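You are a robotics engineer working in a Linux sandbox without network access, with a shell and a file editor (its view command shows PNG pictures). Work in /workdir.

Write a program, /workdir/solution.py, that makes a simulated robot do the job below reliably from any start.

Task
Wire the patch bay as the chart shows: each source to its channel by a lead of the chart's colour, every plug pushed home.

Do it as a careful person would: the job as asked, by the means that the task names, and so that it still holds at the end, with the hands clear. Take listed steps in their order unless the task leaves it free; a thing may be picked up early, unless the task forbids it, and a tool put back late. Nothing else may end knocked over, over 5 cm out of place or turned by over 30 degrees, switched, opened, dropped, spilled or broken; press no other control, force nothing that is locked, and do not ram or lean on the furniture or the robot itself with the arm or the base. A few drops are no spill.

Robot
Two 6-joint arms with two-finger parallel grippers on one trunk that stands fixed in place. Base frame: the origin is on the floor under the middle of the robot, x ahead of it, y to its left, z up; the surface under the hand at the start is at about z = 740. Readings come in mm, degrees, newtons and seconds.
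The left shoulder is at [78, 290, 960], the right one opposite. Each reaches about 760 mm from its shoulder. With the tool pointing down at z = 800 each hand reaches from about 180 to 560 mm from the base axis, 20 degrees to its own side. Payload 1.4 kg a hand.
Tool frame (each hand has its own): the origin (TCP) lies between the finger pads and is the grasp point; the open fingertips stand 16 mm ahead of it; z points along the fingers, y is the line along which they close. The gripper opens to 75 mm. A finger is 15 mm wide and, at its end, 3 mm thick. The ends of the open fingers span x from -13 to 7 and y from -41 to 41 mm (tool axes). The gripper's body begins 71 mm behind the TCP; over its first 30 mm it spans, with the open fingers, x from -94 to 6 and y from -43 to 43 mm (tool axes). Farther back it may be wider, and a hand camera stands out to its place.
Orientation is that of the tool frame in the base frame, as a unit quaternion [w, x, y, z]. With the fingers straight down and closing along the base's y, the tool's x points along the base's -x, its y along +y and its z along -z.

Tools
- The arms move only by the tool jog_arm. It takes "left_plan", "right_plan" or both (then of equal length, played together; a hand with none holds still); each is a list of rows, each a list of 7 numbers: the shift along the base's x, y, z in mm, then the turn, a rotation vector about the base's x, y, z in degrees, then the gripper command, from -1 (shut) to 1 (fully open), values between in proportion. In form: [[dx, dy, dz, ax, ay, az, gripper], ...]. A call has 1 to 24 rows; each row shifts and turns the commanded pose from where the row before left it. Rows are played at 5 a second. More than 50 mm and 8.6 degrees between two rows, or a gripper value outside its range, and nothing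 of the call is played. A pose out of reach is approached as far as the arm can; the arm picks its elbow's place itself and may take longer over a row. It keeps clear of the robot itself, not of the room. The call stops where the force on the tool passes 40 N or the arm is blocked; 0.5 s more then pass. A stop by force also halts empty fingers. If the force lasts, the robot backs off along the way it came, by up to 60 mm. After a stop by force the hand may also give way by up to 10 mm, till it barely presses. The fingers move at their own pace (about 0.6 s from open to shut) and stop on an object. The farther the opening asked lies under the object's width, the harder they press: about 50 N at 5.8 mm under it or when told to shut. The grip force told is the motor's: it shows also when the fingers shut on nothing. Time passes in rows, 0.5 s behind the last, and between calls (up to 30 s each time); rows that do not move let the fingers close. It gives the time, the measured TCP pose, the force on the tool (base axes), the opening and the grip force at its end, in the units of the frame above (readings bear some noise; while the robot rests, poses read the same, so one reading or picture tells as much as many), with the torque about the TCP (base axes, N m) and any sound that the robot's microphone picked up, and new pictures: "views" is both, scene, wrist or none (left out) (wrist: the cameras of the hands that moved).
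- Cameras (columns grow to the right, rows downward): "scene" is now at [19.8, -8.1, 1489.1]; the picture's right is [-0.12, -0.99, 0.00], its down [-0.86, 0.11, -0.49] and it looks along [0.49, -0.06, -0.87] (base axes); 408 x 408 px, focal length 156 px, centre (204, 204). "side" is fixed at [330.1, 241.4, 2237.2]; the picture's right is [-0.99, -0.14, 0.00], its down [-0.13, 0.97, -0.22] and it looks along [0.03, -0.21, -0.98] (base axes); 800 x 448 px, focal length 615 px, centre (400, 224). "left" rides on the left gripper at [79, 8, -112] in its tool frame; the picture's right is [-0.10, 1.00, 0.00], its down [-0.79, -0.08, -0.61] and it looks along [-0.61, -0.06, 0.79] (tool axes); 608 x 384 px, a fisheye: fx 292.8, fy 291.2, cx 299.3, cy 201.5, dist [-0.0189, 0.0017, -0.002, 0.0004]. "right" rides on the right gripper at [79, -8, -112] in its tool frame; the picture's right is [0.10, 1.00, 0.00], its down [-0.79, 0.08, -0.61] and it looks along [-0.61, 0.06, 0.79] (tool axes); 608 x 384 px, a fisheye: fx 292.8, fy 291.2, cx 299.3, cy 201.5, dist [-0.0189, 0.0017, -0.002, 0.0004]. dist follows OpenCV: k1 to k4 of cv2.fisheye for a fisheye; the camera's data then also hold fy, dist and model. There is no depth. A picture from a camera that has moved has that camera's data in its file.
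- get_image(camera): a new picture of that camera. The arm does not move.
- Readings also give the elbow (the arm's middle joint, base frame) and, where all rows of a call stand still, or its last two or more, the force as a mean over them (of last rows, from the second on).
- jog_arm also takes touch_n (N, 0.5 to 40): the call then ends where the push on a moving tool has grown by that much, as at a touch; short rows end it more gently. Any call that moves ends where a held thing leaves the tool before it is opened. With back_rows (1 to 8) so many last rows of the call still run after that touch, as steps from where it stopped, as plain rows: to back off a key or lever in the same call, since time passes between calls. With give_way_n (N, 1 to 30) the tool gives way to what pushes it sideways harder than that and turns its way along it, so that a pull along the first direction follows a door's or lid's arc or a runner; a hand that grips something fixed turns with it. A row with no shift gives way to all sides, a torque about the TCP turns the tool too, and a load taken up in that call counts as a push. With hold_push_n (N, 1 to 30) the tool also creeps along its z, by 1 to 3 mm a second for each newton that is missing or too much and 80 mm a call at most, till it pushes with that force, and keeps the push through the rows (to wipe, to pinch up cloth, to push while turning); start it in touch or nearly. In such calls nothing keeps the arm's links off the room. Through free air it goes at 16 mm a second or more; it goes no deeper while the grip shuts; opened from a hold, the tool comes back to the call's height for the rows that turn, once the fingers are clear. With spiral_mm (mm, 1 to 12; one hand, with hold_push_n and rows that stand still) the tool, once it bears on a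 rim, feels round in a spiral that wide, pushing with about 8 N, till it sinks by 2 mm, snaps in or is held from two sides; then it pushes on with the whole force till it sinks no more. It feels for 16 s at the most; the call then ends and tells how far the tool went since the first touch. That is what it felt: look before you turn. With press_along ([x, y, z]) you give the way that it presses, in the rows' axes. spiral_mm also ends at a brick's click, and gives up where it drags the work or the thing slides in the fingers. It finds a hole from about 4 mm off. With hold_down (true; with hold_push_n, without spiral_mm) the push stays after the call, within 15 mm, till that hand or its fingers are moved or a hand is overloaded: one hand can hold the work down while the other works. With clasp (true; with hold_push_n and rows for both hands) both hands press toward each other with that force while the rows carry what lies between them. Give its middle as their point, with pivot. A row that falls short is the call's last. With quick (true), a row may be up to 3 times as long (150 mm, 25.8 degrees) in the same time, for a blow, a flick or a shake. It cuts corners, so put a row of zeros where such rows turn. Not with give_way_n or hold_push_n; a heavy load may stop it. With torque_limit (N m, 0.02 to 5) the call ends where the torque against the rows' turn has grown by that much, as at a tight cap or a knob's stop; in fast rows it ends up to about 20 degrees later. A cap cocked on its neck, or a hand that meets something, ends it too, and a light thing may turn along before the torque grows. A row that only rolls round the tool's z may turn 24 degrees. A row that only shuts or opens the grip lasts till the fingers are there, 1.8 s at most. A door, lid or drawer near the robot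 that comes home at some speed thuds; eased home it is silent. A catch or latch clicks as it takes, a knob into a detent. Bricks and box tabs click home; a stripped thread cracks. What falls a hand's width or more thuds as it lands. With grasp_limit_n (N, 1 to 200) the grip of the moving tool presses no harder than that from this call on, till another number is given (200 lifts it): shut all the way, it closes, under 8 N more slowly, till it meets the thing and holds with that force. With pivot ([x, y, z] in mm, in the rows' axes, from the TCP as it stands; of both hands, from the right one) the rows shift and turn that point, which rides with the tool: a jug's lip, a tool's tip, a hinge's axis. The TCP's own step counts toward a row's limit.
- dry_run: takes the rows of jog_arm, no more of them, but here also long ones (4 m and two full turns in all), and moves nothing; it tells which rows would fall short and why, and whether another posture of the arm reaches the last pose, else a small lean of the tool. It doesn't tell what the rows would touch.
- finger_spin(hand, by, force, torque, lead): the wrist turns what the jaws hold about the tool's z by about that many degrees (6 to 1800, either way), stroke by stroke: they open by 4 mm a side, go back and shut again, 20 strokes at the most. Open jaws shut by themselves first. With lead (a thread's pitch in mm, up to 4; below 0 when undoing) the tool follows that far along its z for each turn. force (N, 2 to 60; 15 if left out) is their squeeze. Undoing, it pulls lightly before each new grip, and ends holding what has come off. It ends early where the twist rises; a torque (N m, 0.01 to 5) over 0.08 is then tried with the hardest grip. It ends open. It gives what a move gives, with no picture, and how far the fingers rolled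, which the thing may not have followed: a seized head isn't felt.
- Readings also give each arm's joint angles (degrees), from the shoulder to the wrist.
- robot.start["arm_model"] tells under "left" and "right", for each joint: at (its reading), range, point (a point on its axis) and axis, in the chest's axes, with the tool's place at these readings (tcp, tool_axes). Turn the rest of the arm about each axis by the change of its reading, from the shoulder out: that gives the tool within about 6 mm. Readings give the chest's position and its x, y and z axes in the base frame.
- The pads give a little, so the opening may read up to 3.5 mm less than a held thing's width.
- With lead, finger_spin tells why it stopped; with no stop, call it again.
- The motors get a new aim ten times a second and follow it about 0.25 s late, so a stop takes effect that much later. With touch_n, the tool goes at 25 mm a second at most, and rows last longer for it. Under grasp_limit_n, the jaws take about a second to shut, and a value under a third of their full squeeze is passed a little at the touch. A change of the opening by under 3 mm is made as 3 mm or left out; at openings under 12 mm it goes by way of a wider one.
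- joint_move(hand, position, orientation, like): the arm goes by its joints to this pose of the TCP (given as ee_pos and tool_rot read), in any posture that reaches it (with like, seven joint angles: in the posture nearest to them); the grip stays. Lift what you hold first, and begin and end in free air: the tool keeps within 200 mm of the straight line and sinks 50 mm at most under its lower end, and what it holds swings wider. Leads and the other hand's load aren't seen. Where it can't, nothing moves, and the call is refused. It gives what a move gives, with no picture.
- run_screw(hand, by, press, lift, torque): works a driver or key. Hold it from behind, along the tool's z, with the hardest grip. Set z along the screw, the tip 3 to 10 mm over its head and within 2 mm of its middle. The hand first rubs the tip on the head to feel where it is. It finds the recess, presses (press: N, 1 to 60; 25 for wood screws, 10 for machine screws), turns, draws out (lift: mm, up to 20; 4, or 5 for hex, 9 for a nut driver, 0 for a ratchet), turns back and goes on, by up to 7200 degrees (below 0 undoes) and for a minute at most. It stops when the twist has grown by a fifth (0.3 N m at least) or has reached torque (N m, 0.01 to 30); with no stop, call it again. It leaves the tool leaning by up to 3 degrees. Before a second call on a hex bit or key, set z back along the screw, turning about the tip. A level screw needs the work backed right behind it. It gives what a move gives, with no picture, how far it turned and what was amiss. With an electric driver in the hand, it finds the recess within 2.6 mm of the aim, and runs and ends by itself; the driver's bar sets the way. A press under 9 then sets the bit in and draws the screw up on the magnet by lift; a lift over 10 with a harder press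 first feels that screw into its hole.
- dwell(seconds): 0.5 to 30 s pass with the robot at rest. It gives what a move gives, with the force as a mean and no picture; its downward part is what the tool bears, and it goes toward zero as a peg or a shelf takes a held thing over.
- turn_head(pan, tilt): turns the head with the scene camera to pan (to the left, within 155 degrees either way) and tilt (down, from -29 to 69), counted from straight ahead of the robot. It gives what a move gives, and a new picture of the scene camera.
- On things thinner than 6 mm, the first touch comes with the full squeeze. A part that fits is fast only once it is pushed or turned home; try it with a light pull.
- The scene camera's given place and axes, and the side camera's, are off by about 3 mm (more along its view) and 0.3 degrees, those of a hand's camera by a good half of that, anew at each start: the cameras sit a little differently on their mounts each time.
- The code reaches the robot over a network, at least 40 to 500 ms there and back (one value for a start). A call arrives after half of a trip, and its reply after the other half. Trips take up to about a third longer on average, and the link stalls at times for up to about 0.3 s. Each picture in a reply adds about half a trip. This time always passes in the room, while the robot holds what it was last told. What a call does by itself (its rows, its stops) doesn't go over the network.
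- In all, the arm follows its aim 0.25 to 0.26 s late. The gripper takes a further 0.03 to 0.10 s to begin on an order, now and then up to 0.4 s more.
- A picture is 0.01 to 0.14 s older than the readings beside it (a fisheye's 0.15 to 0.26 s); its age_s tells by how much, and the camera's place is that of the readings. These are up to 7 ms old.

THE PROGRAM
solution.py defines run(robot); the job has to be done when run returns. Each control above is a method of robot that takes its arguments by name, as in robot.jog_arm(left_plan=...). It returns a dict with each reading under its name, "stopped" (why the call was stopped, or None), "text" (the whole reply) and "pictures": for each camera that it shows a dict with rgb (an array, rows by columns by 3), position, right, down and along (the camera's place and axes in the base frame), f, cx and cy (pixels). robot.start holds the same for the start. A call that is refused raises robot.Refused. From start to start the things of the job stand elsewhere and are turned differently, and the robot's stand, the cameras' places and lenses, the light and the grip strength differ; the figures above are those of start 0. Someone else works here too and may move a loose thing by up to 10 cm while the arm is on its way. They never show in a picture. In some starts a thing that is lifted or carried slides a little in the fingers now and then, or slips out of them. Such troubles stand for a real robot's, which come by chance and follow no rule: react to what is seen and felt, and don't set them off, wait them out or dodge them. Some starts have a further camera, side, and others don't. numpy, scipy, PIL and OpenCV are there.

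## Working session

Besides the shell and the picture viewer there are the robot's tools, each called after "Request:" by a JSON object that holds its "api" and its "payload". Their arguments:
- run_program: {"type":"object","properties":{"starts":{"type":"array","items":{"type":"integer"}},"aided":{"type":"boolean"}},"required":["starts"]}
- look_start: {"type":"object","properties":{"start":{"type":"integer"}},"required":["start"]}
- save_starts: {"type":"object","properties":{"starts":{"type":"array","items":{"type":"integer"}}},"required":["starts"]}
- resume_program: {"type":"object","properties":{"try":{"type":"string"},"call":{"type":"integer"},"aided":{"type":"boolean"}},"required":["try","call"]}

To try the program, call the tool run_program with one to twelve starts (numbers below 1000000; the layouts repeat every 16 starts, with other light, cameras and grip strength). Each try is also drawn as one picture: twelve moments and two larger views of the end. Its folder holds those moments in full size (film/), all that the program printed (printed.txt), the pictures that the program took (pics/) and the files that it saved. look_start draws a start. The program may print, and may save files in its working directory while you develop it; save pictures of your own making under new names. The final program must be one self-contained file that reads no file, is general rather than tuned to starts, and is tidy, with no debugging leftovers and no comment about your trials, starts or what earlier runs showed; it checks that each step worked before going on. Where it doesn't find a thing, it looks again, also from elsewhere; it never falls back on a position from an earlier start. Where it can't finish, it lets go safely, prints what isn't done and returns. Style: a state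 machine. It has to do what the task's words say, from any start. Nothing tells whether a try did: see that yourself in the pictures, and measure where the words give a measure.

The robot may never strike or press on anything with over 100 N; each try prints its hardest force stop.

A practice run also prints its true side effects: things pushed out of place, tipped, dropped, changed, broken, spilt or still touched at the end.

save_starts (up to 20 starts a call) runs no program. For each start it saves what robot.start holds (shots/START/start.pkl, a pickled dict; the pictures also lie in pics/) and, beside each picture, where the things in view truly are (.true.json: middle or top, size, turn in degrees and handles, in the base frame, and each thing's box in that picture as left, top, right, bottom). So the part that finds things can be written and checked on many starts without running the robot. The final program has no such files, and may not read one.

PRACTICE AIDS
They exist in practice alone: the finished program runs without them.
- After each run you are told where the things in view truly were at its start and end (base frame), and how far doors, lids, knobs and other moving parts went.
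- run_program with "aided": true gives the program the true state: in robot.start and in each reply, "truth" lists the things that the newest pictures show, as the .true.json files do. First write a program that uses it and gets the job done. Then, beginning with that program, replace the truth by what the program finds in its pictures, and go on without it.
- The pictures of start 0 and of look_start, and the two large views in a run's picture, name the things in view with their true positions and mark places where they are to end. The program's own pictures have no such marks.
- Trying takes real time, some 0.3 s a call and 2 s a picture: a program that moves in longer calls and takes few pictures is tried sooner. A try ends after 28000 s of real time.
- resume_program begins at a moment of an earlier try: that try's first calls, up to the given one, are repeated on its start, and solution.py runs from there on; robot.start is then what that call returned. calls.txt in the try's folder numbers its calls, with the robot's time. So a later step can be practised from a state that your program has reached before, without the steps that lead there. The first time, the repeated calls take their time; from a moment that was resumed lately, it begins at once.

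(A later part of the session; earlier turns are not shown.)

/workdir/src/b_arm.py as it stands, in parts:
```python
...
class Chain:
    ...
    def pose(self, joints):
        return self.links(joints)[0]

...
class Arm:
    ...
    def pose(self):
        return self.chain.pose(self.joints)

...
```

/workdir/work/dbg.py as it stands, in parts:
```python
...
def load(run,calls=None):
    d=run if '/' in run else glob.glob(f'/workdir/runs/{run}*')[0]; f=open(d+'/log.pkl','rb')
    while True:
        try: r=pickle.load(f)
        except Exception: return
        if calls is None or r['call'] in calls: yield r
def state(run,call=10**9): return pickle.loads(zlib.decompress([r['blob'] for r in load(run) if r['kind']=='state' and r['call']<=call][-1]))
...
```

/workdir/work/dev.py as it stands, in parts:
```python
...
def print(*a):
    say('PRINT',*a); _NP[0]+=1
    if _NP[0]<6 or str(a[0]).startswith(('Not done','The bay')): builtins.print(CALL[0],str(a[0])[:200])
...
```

View /workdir/runs/019_start11/film.png

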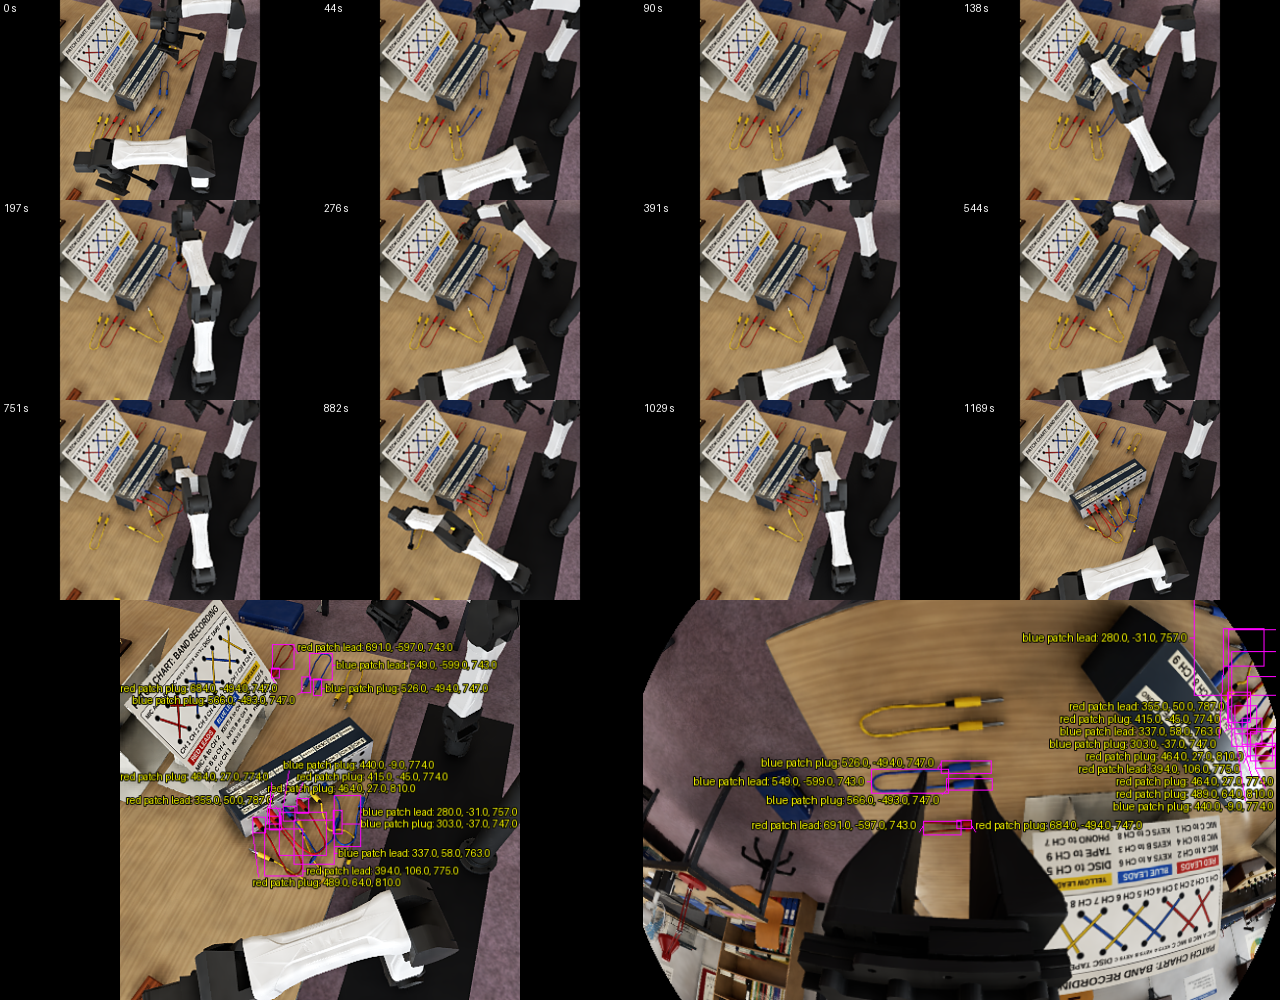

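View /workdir/runs/019_start0/film.png

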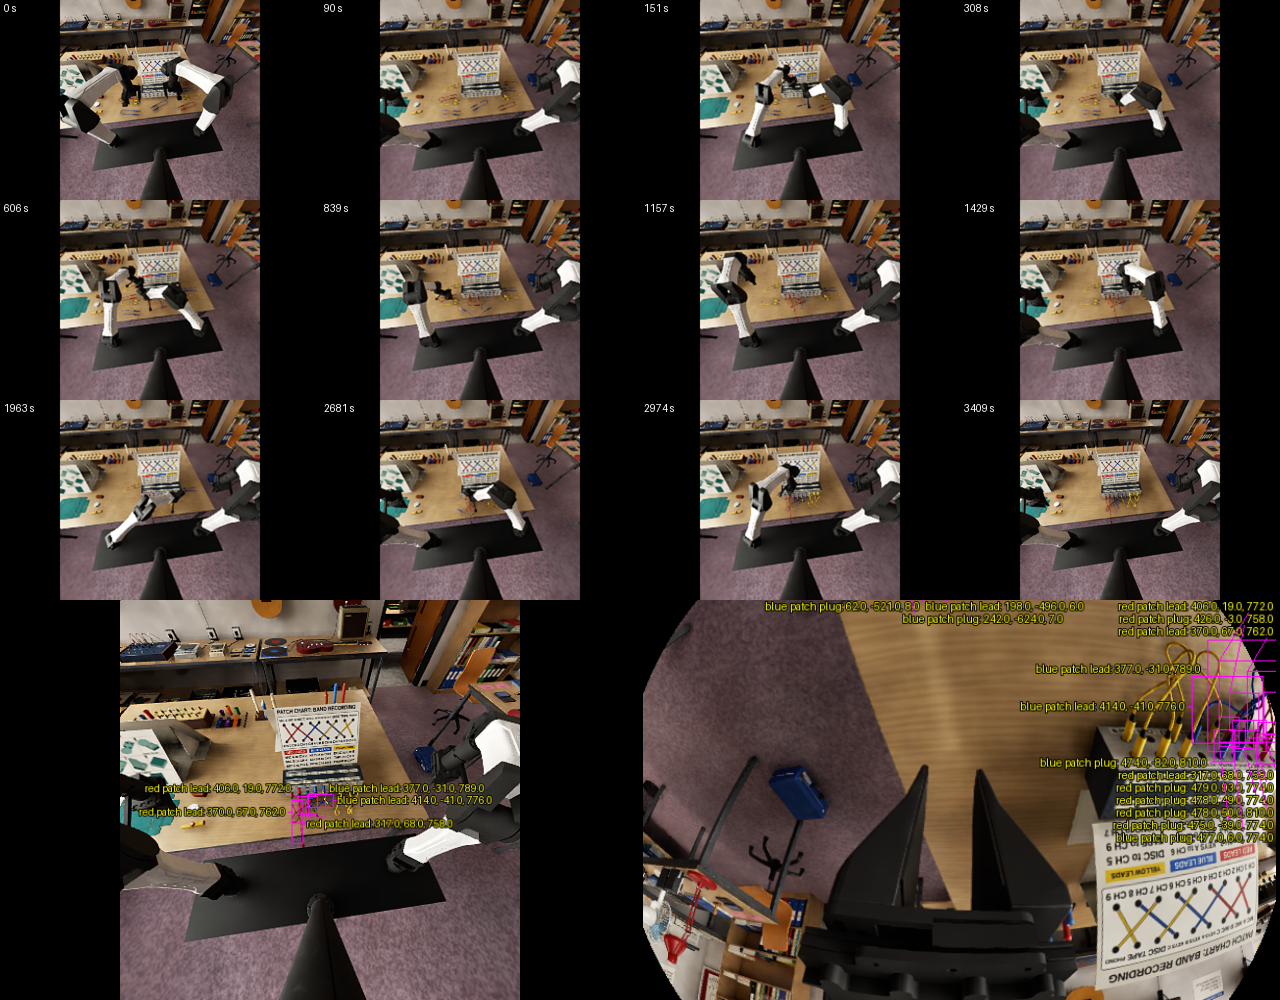

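```bash
cd /workdir; awk -F'[][ ]' '$2>=23 && $2<=90' runs/019_start0/out.txt | grep -v LEADS | cut -c1-260
```

```text
[23 84s]   l look_from/travel/move/follow [544.1 240.4 973.6] [ 0.2 19.9 -0.2] lag [-0.5  1.4 -0.9  0.5 -0.5 -0.8] F [-8.79, 0.85, -3.32] w 0.0 PIC  
[23 84s] STATE plan_state
[23 84s] MOVE L6 right blue  from (-142,72,116) grip (42.0, 0, 0) cost 0.0 land (-135,115,72) cpu 1.2
[23 84s] STATE pick_state
[24 90s]   l step_aside/travel/move/follow [ 298.   479.7 1008.2] [15.5 14.7 -0.3] lag [-0.3  1.2 -1.3  0.8 -0.6 -0.8] F [-3.0, -4.0, -3.2] w 0.0   
[25 93s]   r pick/travel/move/follow [ 318.3 -183.2  937.3] [66.5 31.4  0.6] lag [ 0.5  0.8 -1.6 -0.5 -1.  -1.1] F [-3.7, -1.1, -1.4] w 28.1   
[26 97s]   r pick/travel/move/follow [332.6 -13.  799.2] [113.5  41.8  -0.1] lag [ 0.4  0.9  0.7 -0.4 -0.9 -0.6] F [0.26, -0.14, 1.77] w 28.1 PIC  
[27 99s]   r pick_state/pick/settle [326.9 -17.1 769.8] [112.4  42.4   0. ] lag [ 0.5  1.   0.5 -0.4  1.1 -0.5] F [1.0, -0.9, 2.2] w 28.1   
[28 101s]   r pick_state/pick/move/follow [324.1 -18.6 759. ] [110.5  42.    2.1] lag [ 0.5  2.2  0.5 -2.2  1.3 -0.1] F [-1.7, -2.8, 8.3] w 27.8   
[29 102s]   r pick_state/pick [326.9 -17.6 759.6] [109.9  41.9   1.4] lag [ 0.1  0.3 -0.2  0.2  0.1 -0.2] F [0.2, -1.7, 4.0] w 27.8   
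[30 104s]   r pick_state/pick/grip [328.2 -17.2 759.7] [111.3  42.1   0.5] lag [0.2 0.1 0.1 0.1 0.2 0.1] F [-0.56, -0.91, 1.44] w 11.9   
[31 105s]   r pick_state/pick/follow [329.  -17.4 792.6] [112.   41.6   0.6] lag [ 0.6 -2.  -0.2  0.5  0.8 -0.7] F [1.2, 0.3, -3.8] w 11.9   
[31 105s] PICKED blue [330.9  -8.4 746.9] 113 (42.0, 0, 0) w 11.9 [ 0.  0. -0.] pitch 0.0 yaw 0.0 q 0.00
[31 105s] STATE carry_state
[32 109s]   r carry_state/carry/move/follow [ 404.3  -19.7 1105.3] [49.3 54.2 -0.6] lag [ 0.5  1.2 -1.1  1.7  1.9  1.7] F [-3.3, -3.8, -3.3] w 11.9   
[33 112s]   r carry_state/carry/move/follow [ 388.9  119.5 1098.3] [51.8 54.1 -0.1] lag [ 0.4  1.1 -1.5 -0.9 -0.9 -0.5] F [-3.98, -5.72, -4.29] w 11.9   
[34 118s]   r carry_state/lay/move/follow [ 376.6 -129.4  882.3] [-3.8 41.8 -0.1] lag [-0.3  0.7  0.4 -0.5  0.9  0.4] F [-0.91, 0.53, 2.12] w 11.9 PIC  
[34 118s] STATE enter_state
[35 120s]   r enter_state/enter/move/follow [ 376.2 -130.2  783. ] [-1.  38.9 -0.2] lag [-0.5  0.9  0.6 -1.1 -0.5 -0.6] F [-0.6, 0.5, 2.8] w 11.9   
[36 123s]   r enter_state/enter/settle [ 395.8 -130.1  783.5] [-1.3 39.5  0.2] lag [-0.3  0.8 -0.9  1.  -0.5 -0.6] F [-4.2, -1.17, 1.27] w 11.9 PIC  
[36 123s] TIP 14 [-11.   -1.   -5.5] held [ 0.8 -0.3  0.2] pitch 1.5 yaw -0.5 q 0.75 dir [ 3.7 -2.7] bay [472.1 -88.3 794.7] -3.9
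[37 126s]   r enter_state/enter/settle [ 400.2 -127.4  787. ] [-3.3 40.9 -0.1] lag [-0.5  0.9 -1.1  0.9 -0.6 -0.7] F [-3.77, -1.41, 1.48] w 11.9 PIC  
[37 126s] TIP 14 [-6.7 -0.9  0.3] held [ 0.2 -0.4  0.4] pitch 2.0 yaw -0.8 q 0.74 dir [-0.5  0.5] bay [471.8 -87.9 794.7] -3.8
[38 128s]   r enter_state/enter [ 411.8 -127.8  787.3] [-3.1 40.8  0. ] lag [-0.4  1.  -1.1  0.8 -0.4 -0.7] F [-3.9, -0.9, 1.3] w 11.9   
[39 130s]   r enter_state/enter/press [ 417.  -128.4  784.9] [-2.4 39.8 -0.1] lag [-1.1  0.1 -2.4 -4.8  2.  -0.4] F [-8.65, -1.55, 0.57] w 11.9 PIC  
[39 130s] TIP 14 [16.1 -0.1  0. ] held [ 3.2 -0.1 -0.3] pitch 2.4 yaw -1.1 q 0.71 dir [-0.5  1.4] bay [468.5 -87.4 791.2] -3.2
[39 130s] STATE seat_state
[40 135s]   l seat/hold_bay/move/follow [529.2 -12.8 897.3] [-93.5  40.3   0.4] lag [0.4 1.  0.3 0.3 0.8 0.7] F [-7.0, 3.6, -0.7] w 0.0   
[41 137s]   l seat/hold_bay/move/follow [528.1 -11.1 856.8] [-92.4  40.4  -0.7] lag [-0.4  1.5  2.3 -2.4  1.   0.2] F [1.2, -0.7, 5.1] w 0.0   
[42 139s]   l seat_state/seat/hold_bay/press [526.  -11.7 842.9] [-93.1  39.7  -1.1] lag [ 0.  10.5  6.4  7.5 11.9  0.5] F [2.1, -1.0, 28.1] w 0.0   
[43 143s]   r seat_state/seat/press [ 427.8 -129.5  786.1] [-3.3 39.8 -0.6] lag [ -2.1  -1.3  -2.8 -16.7   5.6  -0.8] F [-13.01, 3.07, 0.82] w 12.2 PIC  
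[43 143s] TIP 14 [22.7 -0.1  0.2] held [ 1.7 -0.   0.3] pitch 2.0 yaw -0.9 q 0.78 dir [-1.1 -0.3] bay [471.3 -88.8 792.2] -3.6
[44 147s]   r seat_state/seat/press [ 437.9 -130.7  787.2] [-3.3 39.3 -1. ] lag [ -2.8  -2.   -4.4 -23.3   8.9  -0.4] F [-17.32, 2.57, -1.9] w 12.2 PIC  
[44 147s] TIP 14 [30.2  0.   0.3] held [ 1.4 -0.1  0.3] pitch 3.9 yaw -0.7 q 0.74 dir [-0.6  1.5] bay [473.4 -89.5 794.1] -3.6
[45 151s]   r seat_state/seat/press [ 442.  -131.1  787. ] [-3.5 38.4 -1.1] lag [ -3.4  -1.9  -5.6 -25.4   9.4  -0.8] F [-22.15, 2.69, 0.24] w 12.2 PIC  
[45 151s] TIP 14 [33.9 -0.  -0. ] held [1.6 0.  0.4] pitch 4.9 yaw -0.7 q 0.78 dir [-0.9  1.6] bay [473.9 -89.8 794.2] -3.7
[46 156s]   r seat_state/seat/press [ 442.6 -131.1  787.5] [-3.5 36.8 -1.8] lag [ -3.6  -1.7  -5.2 -26.4   9.   -1. ] F [-22.94, 3.18, 1.32] w 12.2 PIC  
[46 156s] TIP 14 [33.4  0.2 -0.3] held [1.  0.  0.7] pitch 5.9 yaw -0.5 q 0.79 dir [-0.3  0.5] bay [474.2 -89.8 794.3] -3.8
[47 158s]   r seat_state/seat/relax [ 436.4 -127.7  784.5] [-2.9 35.6 -1.7] lag [-0.5 -0.2 -0.1 -0.9  0.7 -0.5] F [-1.4, 1.6, 1.9] w 12.2   
[48 159s]   r seat_state/seat/relax [ 437.9 -128.4  785.4] [-2.1 35.9 -2.4] lag [-0.1 -0.   0.1 -0.1  0.1 -0. ] F [-1.0, 1.5, 1.2] w 12.2   
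[49 161s]   l seat_state/seat/let_go_bay/relax [529.  -14.3 858. ] [-91.2  40.6  -1.1] lag [ 0.1  1.   1.1  0.2  0.5 -0.2] F [4.7, -1.1, 4.7] w 0.0   
[50 162s]   l seat_state/seat/let_go_bay/relax [530.7 -12.4 857.4] [-91.5  40.   -0.2] lag [ 0.   0.3 -0.4  0.2 -0.1 -0. ] F [-3.3, 2.5, 1.2] w 0.0   
[51 167s]   l seat/let_go_bay/move/follow [ 298.4  479.3 1007.2] [15.  14.6 -0.2] lag [-0.4  1.1 -1.5  0.9  0.6  0.6] F [-2.8, -2.5, -2.9] w 0.0   
[51 167s] STATE check_state
[52 169s]   r check_state/release/grip [ 437.5 -128.4  785.7] [-2.2 35.9 -2.4] lag [-0.1  0.   0.1 -0.2  0.1 -0. ] F [0.73, 0.73, 0.34] w 23.2   
[53 171s]   r check_state/release/follow [ 418.4 -127.8  855. ] [-2.3 36.  -2.7] lag [ 0.6 -1.3 -1.   0.9  0.8  0.6] F [1.03, -0.57, -2.74] w 23.2 PIC  
[53 171s] DEPTH 14 30.919544465713443
[53 171s] STATE plan_state
[54 175s]   r look_from/travel/move/follow [330.1  34.3 940.4] [-0.8  0.4  0. ] lag [ 0.4  1.8 -2.   1.2 -0.9  0.2] F [-4.97, -6.29, -2.23] w 0.0 PIC  
[54 175s] MATE L6 True expected [-135.  116.] ['(-111,35,106)']
[54 175s] STATE plan_state
[54 175s] MOVE L4 right red  from (155,-325,89) grip (42.0, -7, -20) cost 1.6 land (-135,204,72) cpu 0.8
[54 175s] STATE pick_state
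[55 181s]   r pick/travel/move/follow [ 417.3 -377.7  908.5] [55.6 36.2 -6.2] lag [ 0.1  1.  -1.4  1.9 -1.5 -2.3] F [-3.7, 3.3, -1.2] w 35.9   
[56 185s]   r pick/travel/move/follow [ 604.2 -428.   806.7] [66.  41.7 -7.2] lag [ 0.5  0.7  2.  -1.5  0.8  0.6] F [-0.76, -0.43, 1.68] w 35.9 PIC  
[57 187s]   r pick_state/pick/settle [ 598.6 -430.9  764.4] [69.4 42.4 -5.2] lag [-0.1 -0.5  1.5 -1.7  1.5 -0.5] F [6.8, -4.0, 3.2] w 35.9   
[58 189s]   r pick_state/pick/move/follow [ 599.3 -430.4  763.5] [67.4 42.3 -4.2] lag [ 0.9 -0.8  2.6 -4.1  1.4 -0.1] F [4.5, -4.5, 2.6] w 36.2   
[59 190s]   r pick_state/pick [ 600.8 -432.5  765.5] [67.6 41.8 -4.8] lag [ 0.1 -0.   0.4 -0.2  0.1 -0.1] F [-4.3, 2.1, -0.3] w 35.9   
[60 191s]   r pick_state/pick/grip [ 607.  -434.6  777.5] [67.3 42.4 -6.2] lag [ 0.2  0.1  2.5 -0.7  0.3 -0.1] F [-1.42, 0.73, 0.79] w 0.0   
[61 193s]   r pick_state/pick/grip [ 603.4 -434.3  765.1] [67.5 42.4 -5.7] lag [ 0.3  0.1 -0.2  0.3  0.3 -0. ] F [4.68, -3.62, 1.11] w 36.2   
[61 193s] PRINT PICK: the fingers didn't close on the red plug alone
[61 193s] STATE recover_state
[62 195s]   r recover_state/relax [ 605.1 -436.5  773.7] [67.6 42.1 -6.2] lag [ 0.1 -0.   2.1 -0.8  0.1  0. ] F [-5.3, 3.4, 0.6] w 35.9   
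[63 196s]   r recover_state/relax [ 610.7 -438.2  786.4] [67.1 42.2 -7.4] lag [ 0.   0.2  2.1 -0.8  0.1 -0.1] F [-2.0, -0.1, 0.9] w 35.9   
[64 197s]   r recover_state/grip [ 610.7 -438.2  786.5] [67.1 42.2 -7.4] lag [ 0.   0.2  2.1 -0.8  0.1 -0.1] F [-1.64, 1.1, 1.0] w 35.9   
[65 198s]   r recover_state/follow [ 614.  -438.3  788.9] [67.3 41.6 -8.2] lag [ 0.3 -0.8  1.5 -1.   0.6  0.5] F [-3.4, 1.4, 0.1] w 35.9   
[66 202s]   r look_from/travel/move/follow [ 432.  -430.8  925.7] [48.5 34.9 -6.9] lag [ 0.3 -1.1  1.4 -1.3  1.3  2.3] F [4.5, -2.9, 1.7] w 0.0   
[67 206s]   r look_from/travel/move/follow [ 510.8 -418.2  986.3] [-0.1 19.7 -2.1] lag [ 0.3  0.2  1.8 -1.  -0.1  0.8] F [-7.8, 1.1, -3.06] w 0.0 PIC  
[67 206s] STATE plan_state
[67 206s] MOVE L4 right red  from (155,-319,86) grip (42.0, -14, -10) cost 2.4 land (-135,204,72) cpu 0.9
[67 206s] STATE pick_state
[68 212s]   r pick/travel/move/follow [ 432.3 -423.1  919.7] [ 68.2  39.6 -14.1] lag [-0.3  1.  -0.3  0.7 -1.1 -1.3] F [-3.6, 3.2, -1.1] w 32.1   
[69 216s]   r pick/travel/move/follow [ 601.3 -423.3  794.5] [ 73.6  41.6 -14. ] lag [ 0.6 -0.2  0.3 -0.2  0.9  0.6] F [5.08, -3.16, -0.56] w 32.1 PIC  
[70 218s]   r pick_state/pick/settle [ 614.3 -427.8  792. ] [ 74.9  41.7 -16.4] lag [ 0.6  1.5  1.5 -0.9  1.3 -0.5] F [-0.1, 0.5, 2.0] w 32.1   
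[71 220s]   r pick_state/pick/move/follow [ 606.4 -425.8  763.9] [ 74.7  41.7 -13.9] lag [ 0.7  2.2  1.5 -1.6  0.9  0.6] F [1.9, -3.2, 5.5] w 32.1   
[72 221s]   r pick_state/pick [ 607.1 -428.6  767. ] [ 73.2  41.5 -13.4] lag [ 0.2  0.3  0.2 -0.1  0.1 -0.1] F [-5.2, 2.9, -0.9] w 32.1   
[73 223s]   r pick_state/pick/grip [ 607.9 -429.8  771.2] [ 73.5  41.3 -13.7] lag [ 0.2  0.5  0.7 -0.5  0.  -0. ] F [-7.09, 3.74, 0.46] w 11.6   
[74 224s]   r pick_state/pick/follow [ 606.7 -425.5  796.7] [ 74.6  41.5 -13.5] lag [ 0.6 -1.8 -0.6  0.9 -1.1 -0.7] F [1.1, -0.4, -2.3] w 11.6   
[74 224s] PICKED red [ 606.4 -417.1  747. ] 84 (42.0, -14, -10) w 11.6 [-0.1 -0.  -2.3] pitch -0.0 yaw -0.0 q 0.00
[74 224s] STATE carry_state
[75 229s]   r carry_state/carry/move/follow [ 492.8 -492.1 1139.1] [-23.7  53.8  -1.1] lag [-0.5 -2.3  3.6 -2.9  0.6  1.4] F [3.6, -1.0, 3.5] w 11.6   
[76 234s]   r carry_state/carry/move/follow [ 393.4  -87.  1135.2] [32.7 53.6 -1.1] lag [ 0.5  0.2 -0.2 -1.8  0.5  1.3] F [-3.4, -3.0, -5.1] w 11.6   
[77 239s]   r carry_state/carry/move/follow [ 384.5  196.2 1103.8] [57.5 65.8 -2.2] lag [ 0.4 -1.9  1.8 -2.5 -1.1  0. ] F [4.57, 6.3, 2.83] w 11.6   
[78 244s]   r carry_state/lay/move/follow [375.9 -48.2 880.3] [-2.9 40.8 -2.6] lag [-0.2  1.2  1.  -0.1  0.7  1.1] F [-0.43, -0.13, 1.11] w 11.6 PIC  
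[78 244s] STATE enter_state
[79 248s]   r enter_state/enter/move/follow [371.4 -51.8 782.7] [-2.8 51.3 -3.1] lag [ 0.6  1.6  0.9 -2.3  0.9 -0. ] F [-0.2, 0.0, 2.4] w 11.6   
[80 250s]   r enter_state/enter/settle [394.2 -43.2 789.1] [-3.5 52.3 -0.8] lag [-0.2  1.8 -0.6 -2.  -1.  -0.3] F [-3.1, -1.95, 2.2] w 11.6 PIC  
[80 250s] TIP 12 [-1.9  3.5  1.3] held [ 9.6  3.7 -6.9] pitch -9.6 yaw 1.3 q 0.58 dir [2.6 1.2] bay [467.4 -90.8 792.2] -3.7
[81 253s]   r enter_state/enter/settle [391.7 -46.3 787.9] [-4.4 51.2 -1.1] lag [-0.1  1.6 -0.3 -2.1 -0.8 -0.1] F [-3.1, -2.4, 1.81] w 11.6 PIC  
[81 253s] TIP 12 [-4.3 -0.6  0.2] held [ 9.7  4.5 -7.3] pitch -7.4 yaw 0.9 q 0.57 dir [-0.3  3.5] bay [468.1 -90.6 792.6] -3.3
[82 255s]   r enter_state/enter [399.9 -45.8 788.1] [-4.5 51.3 -0.5] lag [-0.2  1.8 -0.5 -1.4 -0.7 -0.2] F [-2.8, -1.6, 1.8] w 11.6   
[83 257s]   r enter_state/enter/press [431.8 -38.8 806.8] [-5.8 56.2  3.6] lag [-0.1  1.4 -0.3 -1.   0.7  0. ] F [-2.95, -2.0, 1.44] w 0.0 PIC stopped in row 6 (right hand): the held thing left the tool; the commanded pose is now the measured one 
[83 257s] PRINT ENTER: the right arm: stopped in row 6 (right hand): the held thing left the tool; the commanded pose is now the measured one
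[83 257s] STATE recover_state
[84 259s]   r recover_state/relax [431.8 -38.8 806.8] [-5.8 56.2  3.6] lag [0. 0. 0. 0. 0. 0.] F [0.17, 0.26, -0.14] w 0.0   
[85 260s]   r recover_state/relax [431.8 -38.8 806.8] [-5.8 56.2  3.6] lag [0. 0. 0. 0. 0. 0.] F [-0.33, 0.36, 0.07] w 0.0   
[86 262s]   r recover_state/grip [431.7 -38.8 806.8] [-5.8 56.1  3.6] lag [ 0.  0.  0. -0.  0.  0.] F [0.22, 0.49, -0.2] w 25.9   
[87 263s]   r recover_state/follow [429.5 -41.9 853.3] [-5.8 55.5  3.4] lag [-0.  -1.5 -1.1  1.5 -0.4 -0.4] F [0.6, 0.2, -2.5] w 25.9   
[88 267s]   r look_from/travel/move/follow [386.2 -37.6 939.4] [ 0.2  3.9 -0.7] lag [-0.4  1.4 -1.3  0.9 -0.7 -0.4] F [-6.58, -4.13, -2.58] w 0.0 PIC  
[89 271s]   r look_from/travel/move/follow [395.7 -51.5 936.6] [34.9  4.4  0. ] lag [-0.4 -2.   0.9 -0.7 -0.8 -0.6] F [4.88, 4.58, 1.13] w 0.0 PIC  
[89 271s] STATE plan_state
[89 271s] MOVE L4 right red  from (-55,43,12) grip (42.0, 0, 0) cost 0.0 land (-135,204,72) cpu 0.8
[89 271s] STATE pick_state
[90 276s]   r pick/travel/move/follow [407.  -45.9 795.2] [ 8.8 41.6 -0.6] lag [ 0.3  1.1  0.7 -1.   0.7  0.4] F [0.58, -0.33, 2.2] w 28.1 PIC  
```

```bash
cd /workdir; cat > work/t44.py <<'E'
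exec(open('/workdir/work/dbg.py').read())
run=sys.argv[1]; a,b=map(int,sys.argv[2:4])
J=state(run,b+50)
print(J.right.chain.low,J.right.chain.high,J.right.offsets,J.left.offsets)
for r in load(run,range(a,b+1)):
    if r['kind']=='call':
        arm=J.right if r['hand']=='right' else J.left
        print(r['call'],r['who'][-2:],'aim',r['aim'],'read',r['reading'],'aimpos',arm.chain.pose(r['aim']).origin,'pos',arm.chain.pose(r['reading']).origin)
E
python3 work/t44.py 019_start0 55 74; sed -n 55,64p runs/019_start0/calls.txt | cut -c1-400
```

```text
[-148.  -88.    2.  -88.    2. -118.] [173. 118. 175.  88. 178. 118.] [ 0.05 -0.42  0.82  1.98  1.49  1.15] [-0.6   0.02  0.68  1.62 -2.05  1.37]
55 ['move', 'follow'] aim [-21.17  12.73 108.76  43.07  52.66 -79.06] read [-21.25  11.69 110.11  41.17  54.21 -76.77] aimpos [ 431.41 -372.41  914.16] pos [ 429.8 -376.7  913.5]
56 ['move', 'follow'] aim [-20.52  70.33  40.87  57.51  48.62 -85.37] read [-21.05  69.63  38.89  58.99  47.81 -86.  ] aimpos [ 611.57 -424.02  791.87] pos [ 615.9 -429.   808.7]
57 ['pick', 'settle'] aim [-22.11  79.39  28.78  64.11  48.08 -94.76] read [-22.05  79.92  27.32  65.85  46.62 -94.3 ] aimpos [ 613.35 -439.98  764.45] pos [ 612.1 -434.6  767.6]
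58 ['move', 'follow'] aim [-20.81  78.36  31.57  59.87  48.27 -90.72] read [-21.71  79.18  28.96  63.98  46.91 -90.61] aimpos [ 620.9  -429.76  762.17] pos [ 612.7 -432.2  766.7]
59 ['pick_state', 'pick'] aim [-21.71  79.18  28.96  63.98  46.91 -90.61] read [-21.82  79.18  28.6   64.19  46.85 -90.56] aimpos [ 612.7 -432.2  766.7] pos [ 613.1 -433.4  768.4]
60 ['pick', 'grip'] aim [-21.71  79.18  28.96  63.98  46.91 -90.61] read [-21.91  79.08  26.45  64.7   46.63 -90.52] aimpos [ 612.7 -432.2  766.7] pos [ 619.7 -436.3  780.1]
61 ['pick', 'grip'] aim [-21.71  79.18  28.96  63.98  46.91 -90.61] read [-21.99  79.07  29.17  63.67  46.64 -90.58] aimpos [ 612.7 -432.2  766.7] pos [ 612.9 -434.5  767.3]
62 ['recover_state', 'relax'] aim [-21.99  79.07  29.17  63.67  46.64 -90.58] read [-22.13  79.11  27.07  64.45  46.57 -90.62] aimpos [ 612.9 -434.5  767.3] pos [ 617.8 -437.7  777. ]
63 ['recover_state', 'relax'] aim [-22.13  79.11  27.07  64.45  46.57 -90.62] read [-22.14  78.9   24.95  65.25  46.51 -90.52] aimpos [ 617.8 -437.7  777. ] pos [ 623.3 -439.9  789.4]
64 ['recover_state', 'grip'] aim [-22.13  79.11  27.07  64.45  46.57 -90.62] read [-22.14  78.9   24.92  65.27  46.51 -90.52] aimpos [ 617.8 -437.7  777. ] pos [ 623.3 -439.9  789.5]
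65 ['recover_state', 'follow'] aim [-21.44  77.63  26.38  63.67  48.27 -88.16] read [-21.73  78.44  24.9   64.62  47.63 -88.62] aimpos [ 626.02 -438.51  792.67] pos [ 625.8 -439.7  792.7]
66 ['move', 'follow'] aim [-26.64  14.74 102.    43.02  58.47 -70.48] read [-26.95  15.82 100.57  44.32  57.14 -72.75] aimpos [ 442.12 -433.8   930.56] pos [ 445.2 -434.1  931.1]
67 ['move', 'follow'] aim [-14.07  37.89  54.52  66.18  85.41 -13.06] read [-14.34  37.67  52.68  67.2   85.49 -13.89] aimpos [ 524.07 -412.7   978.14] pos [ 525.  -416.2  988.5]
68 ['move', 'follow'] aim [ -30.09   19.88   99.31   52.84   45.69 -103.82] read [ -29.75   18.89   99.63   52.13   46.82 -102.53] aimpos [ 444.27 -423.59  921.61] pos [ 444.4 -424.6  925.1]
69 ['move', 'follow'] aim [-20.41  65.15  50.77  51.33  47.43 -95.37] read [-21.06  65.4   50.45  51.53  46.56 -95.98] aimpos [ 613.15 -420.1   797.9 ] pos [ 612.8 -424.2  798.4]
70 ['pick', 'settle'] aim [ -20.58   70.56   46.13   51.77   47.22 -100.96] read [ -21.19   69.05   44.62   52.65   45.95 -100.51] aimpos [ 620.63 -423.6   771.97] pos [ 627.6 -429.2  795.3]
71 ['move', 'follow'] aim [-20.53  73.81  47.09  49.84  47.21 -97.15] read [-21.2   71.58  45.56  51.48  46.27 -97.73] aimpos [ 609.59 -419.23  737.08] pos [ 618.1 -426.8  766.1]
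72 ['pick_state', 'pick'] aim [-21.2   71.58  45.56  51.48  46.27 -97.73] read [-21.38  71.25  45.34  51.61  46.21 -97.64] aimpos [ 618.1 -426.8  766.1] pos [ 619.2 -429.   770.3]
73 ['pick', 'grip'] aim [-21.2   71.58  45.56  51.48  46.27 -97.73] read [-21.42  71.04  44.81  52.01  46.26 -97.72] aimpos [ 618.1 -426.8  766.1] pos [ 620.7 -430.1  774.6]
74 ['pick', 'follow'] aim [ -20.53   67.46   41.29   59.32   44.19 -100.94] read [ -21.1    69.29   41.93   58.45   45.28 -100.22] aimpos [ 624.35 -415.98  824.61] pos [ 618.1 -422.8  802.7]
55 180.8 s jog_arm
56 184.7 s jog_arm
57 187.3 s jog_arm
58 188.6 s jog_arm
59 189.5 s jog_arm
60 191.2 s jog_arm
61 192.9 s jog_arm
62 194.6 s jog_arm
63 195.8 s jog_arm
64 197.3 s jog_arm
```

```bash
cd /workdir; awk -F'[][ ]' '$2>=86 && $2<=108' runs/019_start11/out.txt | grep -v LEADS | cut -c1-230; python3 work/t44.py 019_start11 87 94
```

```text
[86 262s]   r pick/travel/move/follow [ 399.  -474.3  907.7] [ 77.8  16.  -26.3] lag [-0.2  1.1 -1.3  1.7 -2.  -2.7] F [-3.4, 3.6, -0.2] w 36.1   
[87 266s]   r pick/travel/move/follow [ 657.9 -504.   817.7] [ 89.4  19.3 -31.1] lag [ 0.2  0.5 -0.9  0.   0.5  0.4] F [3.5, -2.58, 0.19] w 36.1 PIC  
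[88 269s]   r pick_state/pick/move/follow [ 642.9 -498.2  800.2] [ 81.4  20.2 -29. ] lag [ 0.3 -2.   0.6 -0.8  0.6  0.6] F [9.43, -4.93, -1.33] w 36.1 PIC  
[89 271s]   r pick_state/pick/settle [ 643.3 -509.3  786.2] [ 82.5  19.2 -30.5] lag [-0.4  1.8 -0.2 -0.3 -1.1 -0.8] F [-1.3, 0.7, 1.9] w 36.1   
[90 272s]   r pick_state/pick/move/follow [ 641.8 -508.   766.2] [ 82.6  20.1 -30.1] lag [-0.3  2.6  0.1 -1.1 -1.  -0.6] F [-2.2, 0.4, 3.5] w 36.1   
[91 273s]   r pick_state/pick [ 645.4 -507.6  768.4] [ 83.3  19.8 -31.1] lag [-0.1  0.1 -0.   0.1 -0.1 -0.2] F [-1.0, 0.1, 0.7] w 36.1   
[92 275s]   r pick_state/pick/grip [ 647.5 -509.   772.2] [ 83.5  19.8 -31.9] lag [-0.   0.3 -0.   0.3  0.  -0.1] F [-0.6, 0.13, 0.27] w 0.0   
[93 276s]   r pick_state/pick/grip [ 648.1 -508.1  772.5] [ 84.3  19.5 -32.1] lag [-0.1  0.3 -0.   0.2  0.   0. ] F [1.65, -1.1, 0.09] w 36.1   
[93 276s] PRINT PICK: the fingers didn't close on the red plug alone
[93 276s] STATE recover_state
[94 278s]   r recover_state/relax [ 646.3 -507.9  770.9] [ 84.1  19.6 -31.6] lag [-0.  -0.   0.1 -0.  -0.  -0. ] F [-0.4, 0.1, -1.3] w 36.1   
[95 279s]   r recover_state/relax [ 646.5 -508.   771.1] [ 84.1  19.6 -31.7] lag [0. 0. 0. 0. 0. 0.] F [-0.1, 0.7, -0.4] w 36.1   
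[96 280s]   r recover_state/grip [ 646.5 -508.   771.1] [ 84.1  19.6 -31.7] lag [0. 0. 0. 0. 0. 0.] F [0.15, 0.15, -0.14] w 36.1   
[97 282s]   r recover_state/follow [ 646.6 -508.4  852.6] [ 84.3  19.8 -31.4] lag [-0.3 -2.  -0.7  1.  -0.9 -0.5] F [-0.6, 0.7, -3.5] w 36.1   
[98 287s]   r look_from/travel/move/follow [ 410.2 -502.4  931. ] [ 62.1  22.6 -23.5] lag [ 0.4 -0.9 -1.3  1.2  1.4  2.5] F [0.0, -1.2, -3.5] w 0.0   
[99 291s]   r look_from/travel/move/follow [ 483.5 -487.7  988.2] [ 0.1 29.1  0.1] lag [ 0.2  1.  -0.6  0.5  0.5  0.8] F [-6.12, 3.08, -2.48] w 0.0 PIC  
[99 291s] STATE plan_state
[99 291s] MOVE L1 right red SHIFT from (255,-290,111) grip (20, -30, -20.0) cost 10.9 land (-135,271,60) cpu 1.8
[99 291s] STATE pick_state
[100 297s]   r pick/travel/move/follow [ 406.  -504.6  914.5] [ 71.   21.9 -23.9] lag [-0.2  1.   0.9 -1.3 -1.6 -2.2] F [0.6, 0.4, 0.6] w 36.1   
[101 301s]   r pick/travel/move/follow [ 661.3 -505.2  803.6] [ 85.2  20.1 -29.6] lag [ 0.4  2.  -0.4 -0.4  0.8  0.8] F [-2.24, 0.17, 1.97] w 36.1 PIC  
[102 303s]   r pick_state/pick/move/follow [ 647.2 -498.5  802. ] [ 77.2  20.2 -29.2] lag [ 0.4 -2.   0.8 -0.9  0.8  0.7] F [9.03, -4.65, -1.46] w 36.1 PIC  
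[103 306s]   r pick_state/pick/settle [ 647.2 -509.7  778.2] [ 78.4  20.  -29.8] lag [-0.2  1.5  0.7 -0.9  0.8  0.9] F [0.6, 0.1, 1.9] w 36.1   
[104 307s]   r pick_state/pick/move/follow [ 647.3 -509.3  767.5] [ 78.1  19.3 -29.9] lag [ 0.4  2.5  0.7 -1.7  0.2  0.6] F [-4.0, 1.1, 5.3] w 36.1   
[105 308s]   r pick_state/pick [ 648.1 -511.1  768.3] [ 77.2  19.6 -30.1] lag [ 0.2  0.1  0.  -0.   0.1  0.1] F [-0.7, 0.2, 1.7] w 36.1   
[106 310s]   r pick_state/pick/grip [ 652.7 -511.4  771.8] [ 76.9  20.1 -31.3] lag [0.1 0.1 0.1 0.6 0.3 0. ] F [-0.18, 0.02, 0.33] w 0.0   
[107 311s]   r pick_state/pick/grip [ 652.6 -511.1  771.6] [ 77.5  19.6 -31.3] lag [ 0.1  0.2 -0.1  0.6  0.2  0.1] F [3.99, -2.0, -0.06] w 36.1   
[107 311s] PRINT PICK: the fingers didn't close on the red plug alone
[107 311s] STATE recover_state
[108 313s]   r recover_state/relax [ 649.4 -511.8  768.6] [ 76.8  19.8 -30.4] lag [ 0.1 -0.2  0.3 -0.1  0.   0. ] F [-2.9, 1.3, -0.1] w 36.1   
[-148.  -88.    2.  -88.    2. -118.] [173. 118. 175.  88. 178. 118.] [ 1.14 -0.47  0.67 -0.42  2.26 -1.98] [-0.01  0.45  0.27 -0.05  0.19 -1.09]
87 ['move', 'follow'] aim [ -23.89   74.76   28.67   54.63   59.32 -108.46] read [ -24.1    74.26   29.58   54.6    58.82 -108.88] aimpos [ 654.93 -509.89  815.1 ] pos [ 653.  -509.9  815.4]
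88 ['move', 'follow'] aim [-22.73  64.06  49.71  39.87  62.77 -99.08] read [-23.05  66.09  49.08  40.63  62.15 -99.72] aimpos [ 645.8  -504.72  818.25] pos [ 640.7 -504.3  800.2]
89 ['pick', 'settle'] aim [ -24.74   69.34   50.22   37.05   59.51 -105.11] read [ -24.36   67.54   50.38   37.32   60.64 -104.36] aimpos [ 638.69 -513.96  769.88] pos [ 642.2 -514.8  786.1]
90 ['move', 'follow'] aim [ -24.78   72.26   50.67   34.53   58.9  -105.33] read [ -24.5    69.68   50.61   35.65   59.86 -104.77] aimpos [ 636.27 -511.41  742.03] pos [ 641.  -513.4  766.2]
91 ['pick_state', 'pick'] aim [ -24.5    69.68   50.61   35.65   59.86 -104.77] read [ -24.37   69.56   50.66   35.54   59.96 -104.61] aimpos [ 641.  -513.4  766.2] pos [ 641.8 -512.6  767.2]
92 ['pick', 'grip'] aim [ -24.5    69.68   50.61   35.65   59.86 -104.77] read [ -24.46   69.34   50.64   35.37   59.86 -104.65] aimpos [ 641.  -513.4  766.2] pos [ 642.9 -513.8  770. ]
93 ['pick', 'grip'] aim [ -24.5    69.68   50.61   35.65   59.86 -104.77] read [ -24.42   69.34   50.63   35.41   59.84 -104.78] aimpos [ 641.  -513.4  766.2] pos [ 643.1 -513.3  770.1]
94 ['recover_state', 'relax'] aim [ -24.42   69.34   50.63   35.41   59.84 -104.78] read [ -24.42   69.36   50.56   35.45   59.84 -104.77] aimpos [ 643.1 -513.3  770.1] pos [ 643.2 -513.3  770.2]
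```

```bash
cd /workdir; cat work/pics.py; grep -E "PIC" runs/019_start3/out.txt | awk -F'[][ ]' '$2>=130 && $2<=420' | grep -E "look_from|pick" | cut -c1-110
```

```text
exec(open('/workdir/work/dbg.py').read())
# run cols scale calls...
C=set()
for a in sys.argv[4:]: C|=set(range(int(a.split('-')[0]),int(a.split('-')[-1])+1))
sheet([upright_pic(r['view'],'%d %s %s'%(r['call'],r['hand'][0],r['who'][-2:][0]),float(sys.argv[3])) for r in load(sys.argv[1],C) if r['kind']=='call' and r['view'] is not None],int(sys.argv[2]))
[134 383s]   l look_from/travel/move/follow [323.1 -43.3 946.5] [ 0.3  5.3 -0.3] lag [ 0.4  1.8 -1.9  1.3 -0.7
[136 392s]   l pick/travel/move/follow [544.2 268.5 800.4] [-84.7  41.9  -0.4] lag [ 0.5  0.7  1.3 -1.1 -0.7  
[165 467s]   l look_from/travel/move/follow [375.4 235.2 927.5] [-0.1 -9.9 -0.1] lag [-0.3  1.2 -0.8  0.6 -0.4
[168 478s]   r pick/travel/move/follow [381.6 216.9 805.3] [87.6 42.5 -0.8] lag [ 0.3  2.1 -0.6 -0.2 -0.7 -0.4
[193 540s]   r pick/travel/move/follow [ 636.2 -353.   813.5] [71.  42.2 -9.3] lag [ 0.5  0.5 -1.5  0.5  0.8  
[222 620s]   r look_from/travel/move/follow [344.4   2.2 941.6] [-0.3 -0.2 -0.2] lag [-0.5 -1.9  2.2 -0.5 -1.1
[224 630s]   l pick/travel/move/follow [353.1 -30.1 803.3] [-44.1  42.1  -0.3] lag [ 0.5  1.2  0.4 -0.6 -0.2 -
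[249 692s]   l pick/travel/move/follow [ 353.  -148.8  809.1] [-78.8  43.1   0.2] lag [ 0.2  0.9  1.2 -0.9 -0.
[277 762s]   l pick/travel/move/follow [435.5 233.5 801.2] [-94.9  42.7  -0.3] lag [ 0.2  0.3  2.1 -1.2  1.7 -
[306 839s]   l look_from/travel/move/follow [387.9 199.6 929.1] [ 0.3 -9.9  0.2] lag [-0.1  1.4 -0.4  0.6 -1. 
[307 845s]   l pick/travel/move/follow [337.9 -60.6 795.5] [-52.7  42.   -0.8] lag [ 0.7  1.4  0.2 -0.1 -0.1 -
[313 860s]   r look_from/travel/move/follow [352.6 -72.6 919.2] [-1.3 -7.5  1.6] lag [ 1.   2.1 -4.7  2.8  0.6
[316 870s]   l pick/travel/move/follow [354.3 -27.9 794.9] [-95.6  43.   -1.2] lag [ 1.   1.1  0.3 -0.2  0.1 -
[321 882s]   l look_from/travel/move/follow [326.3 -42.7 947.7] [1.7 5.2 0.3] lag [-0.3  2.  -1.6  0.9 -1.2 -0
[322 889s]   l pick/travel/move/follow [367.2 -38.2 796. ] [-91.   42.6  -1.2] lag [ 0.1  1.5  0.2 -0.4 -0.  -
[327 898s]   l look_from/travel/move/follow [348.3 -31.8 947.9] [-47.3   5.4   0.7] lag [ 0.7  2.4 -2.3  1.7  
[328 904s]   l pick/travel/move/follow [360.7 -45.2 796.8] [-96.4  42.9   5.6] lag [ 0.1  1.3  0.5 -0.6  0.1 -
[334 919s]   r look_from/travel/move/follow [371.3 -57.6 925.3] [-1.2 -6.2  2.6] lag [ 1.1  1.9 -2.7  2.6  0.6
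[337 930s]   l pick/travel/move/follow [357.2 -29.6 796.4] [-95.6  43.1  -8.1] lag [ 0.9  1.1  0.6 -0.4  0.1 -
[342 941s]   l look_from/travel/move/follow [328.6 -45.  948. ] [ 2.5  5.3 -0. ] lag [-0.3  1.7 -1.1  0.9 -1.1
[344 953s]   r pick/travel/move/follow [375.4 -32.7 800.3] [71.7 20.9  2.6] lag [ 1.2  0.1  1.8 -1.4  1.2  0.1
[345 955s]   r pick_state/pick/move/follow [360.7 -28.8 804.3] [78.9 19.2  2.1] lag [ 1.5 -2.9  1.5 -0.6  2.2 
[357 978s]   r look_from/travel/move/follow [ 371.  -121.4  932. ] [ 0.1 -5.3  3.3] lag [ 0.2  1.5 -2.5  2.   
[360 989s]   l pick/travel/move/follow [367.6 -98.9 796.2] [-91.7  42.6  -1.5] lag [ 1.   1.5  0.4 -0.8  0.1 -
[409 1103s]   l look_from/travel/move/follow [391.  234.2 932.5] [-0.2 -5.1 -0.1] lag [-0.4  1.7 -1.5  1.2 -0.
[410 1107s]   l look_from/travel/move/follow [402.9 248.6 926.7] [ 34.8 -10.6   0.5] lag [-0.6  1.   0.2  0.5 
[411 1112s]   l look_from/travel/move/follow [412.4 217.6 923. ] [-35.9  -8.6   1.1] lag [ 0.6 -1.1 -0.2  0.4 
[412 1116s]   l look_from/travel/move/follow [390.4 250.8 924.8] [-0.5 -8.6 -0.5] lag [-0.4 -1.   0.1  0.1 -0.
[415 1127s]   r pick/travel/move/follow [397.6 150.1 819.7] [-6.9 44.5  2.4] lag [ 0.2  4.3 -3.6  2.2  0.2  1.
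[416 1130s]   r pick_state/pick/move/follow [393.8 154.9 817.5] [-12.9  43.6   0.2] lag [  0.8   7.9 -13.4   7
```

```bash
cd /workdir; python3 work/pics.py 019_start3 3 0.85 134 165 222 224 306 307 313 316 357 360 409 415
```

```text
(no output)
```

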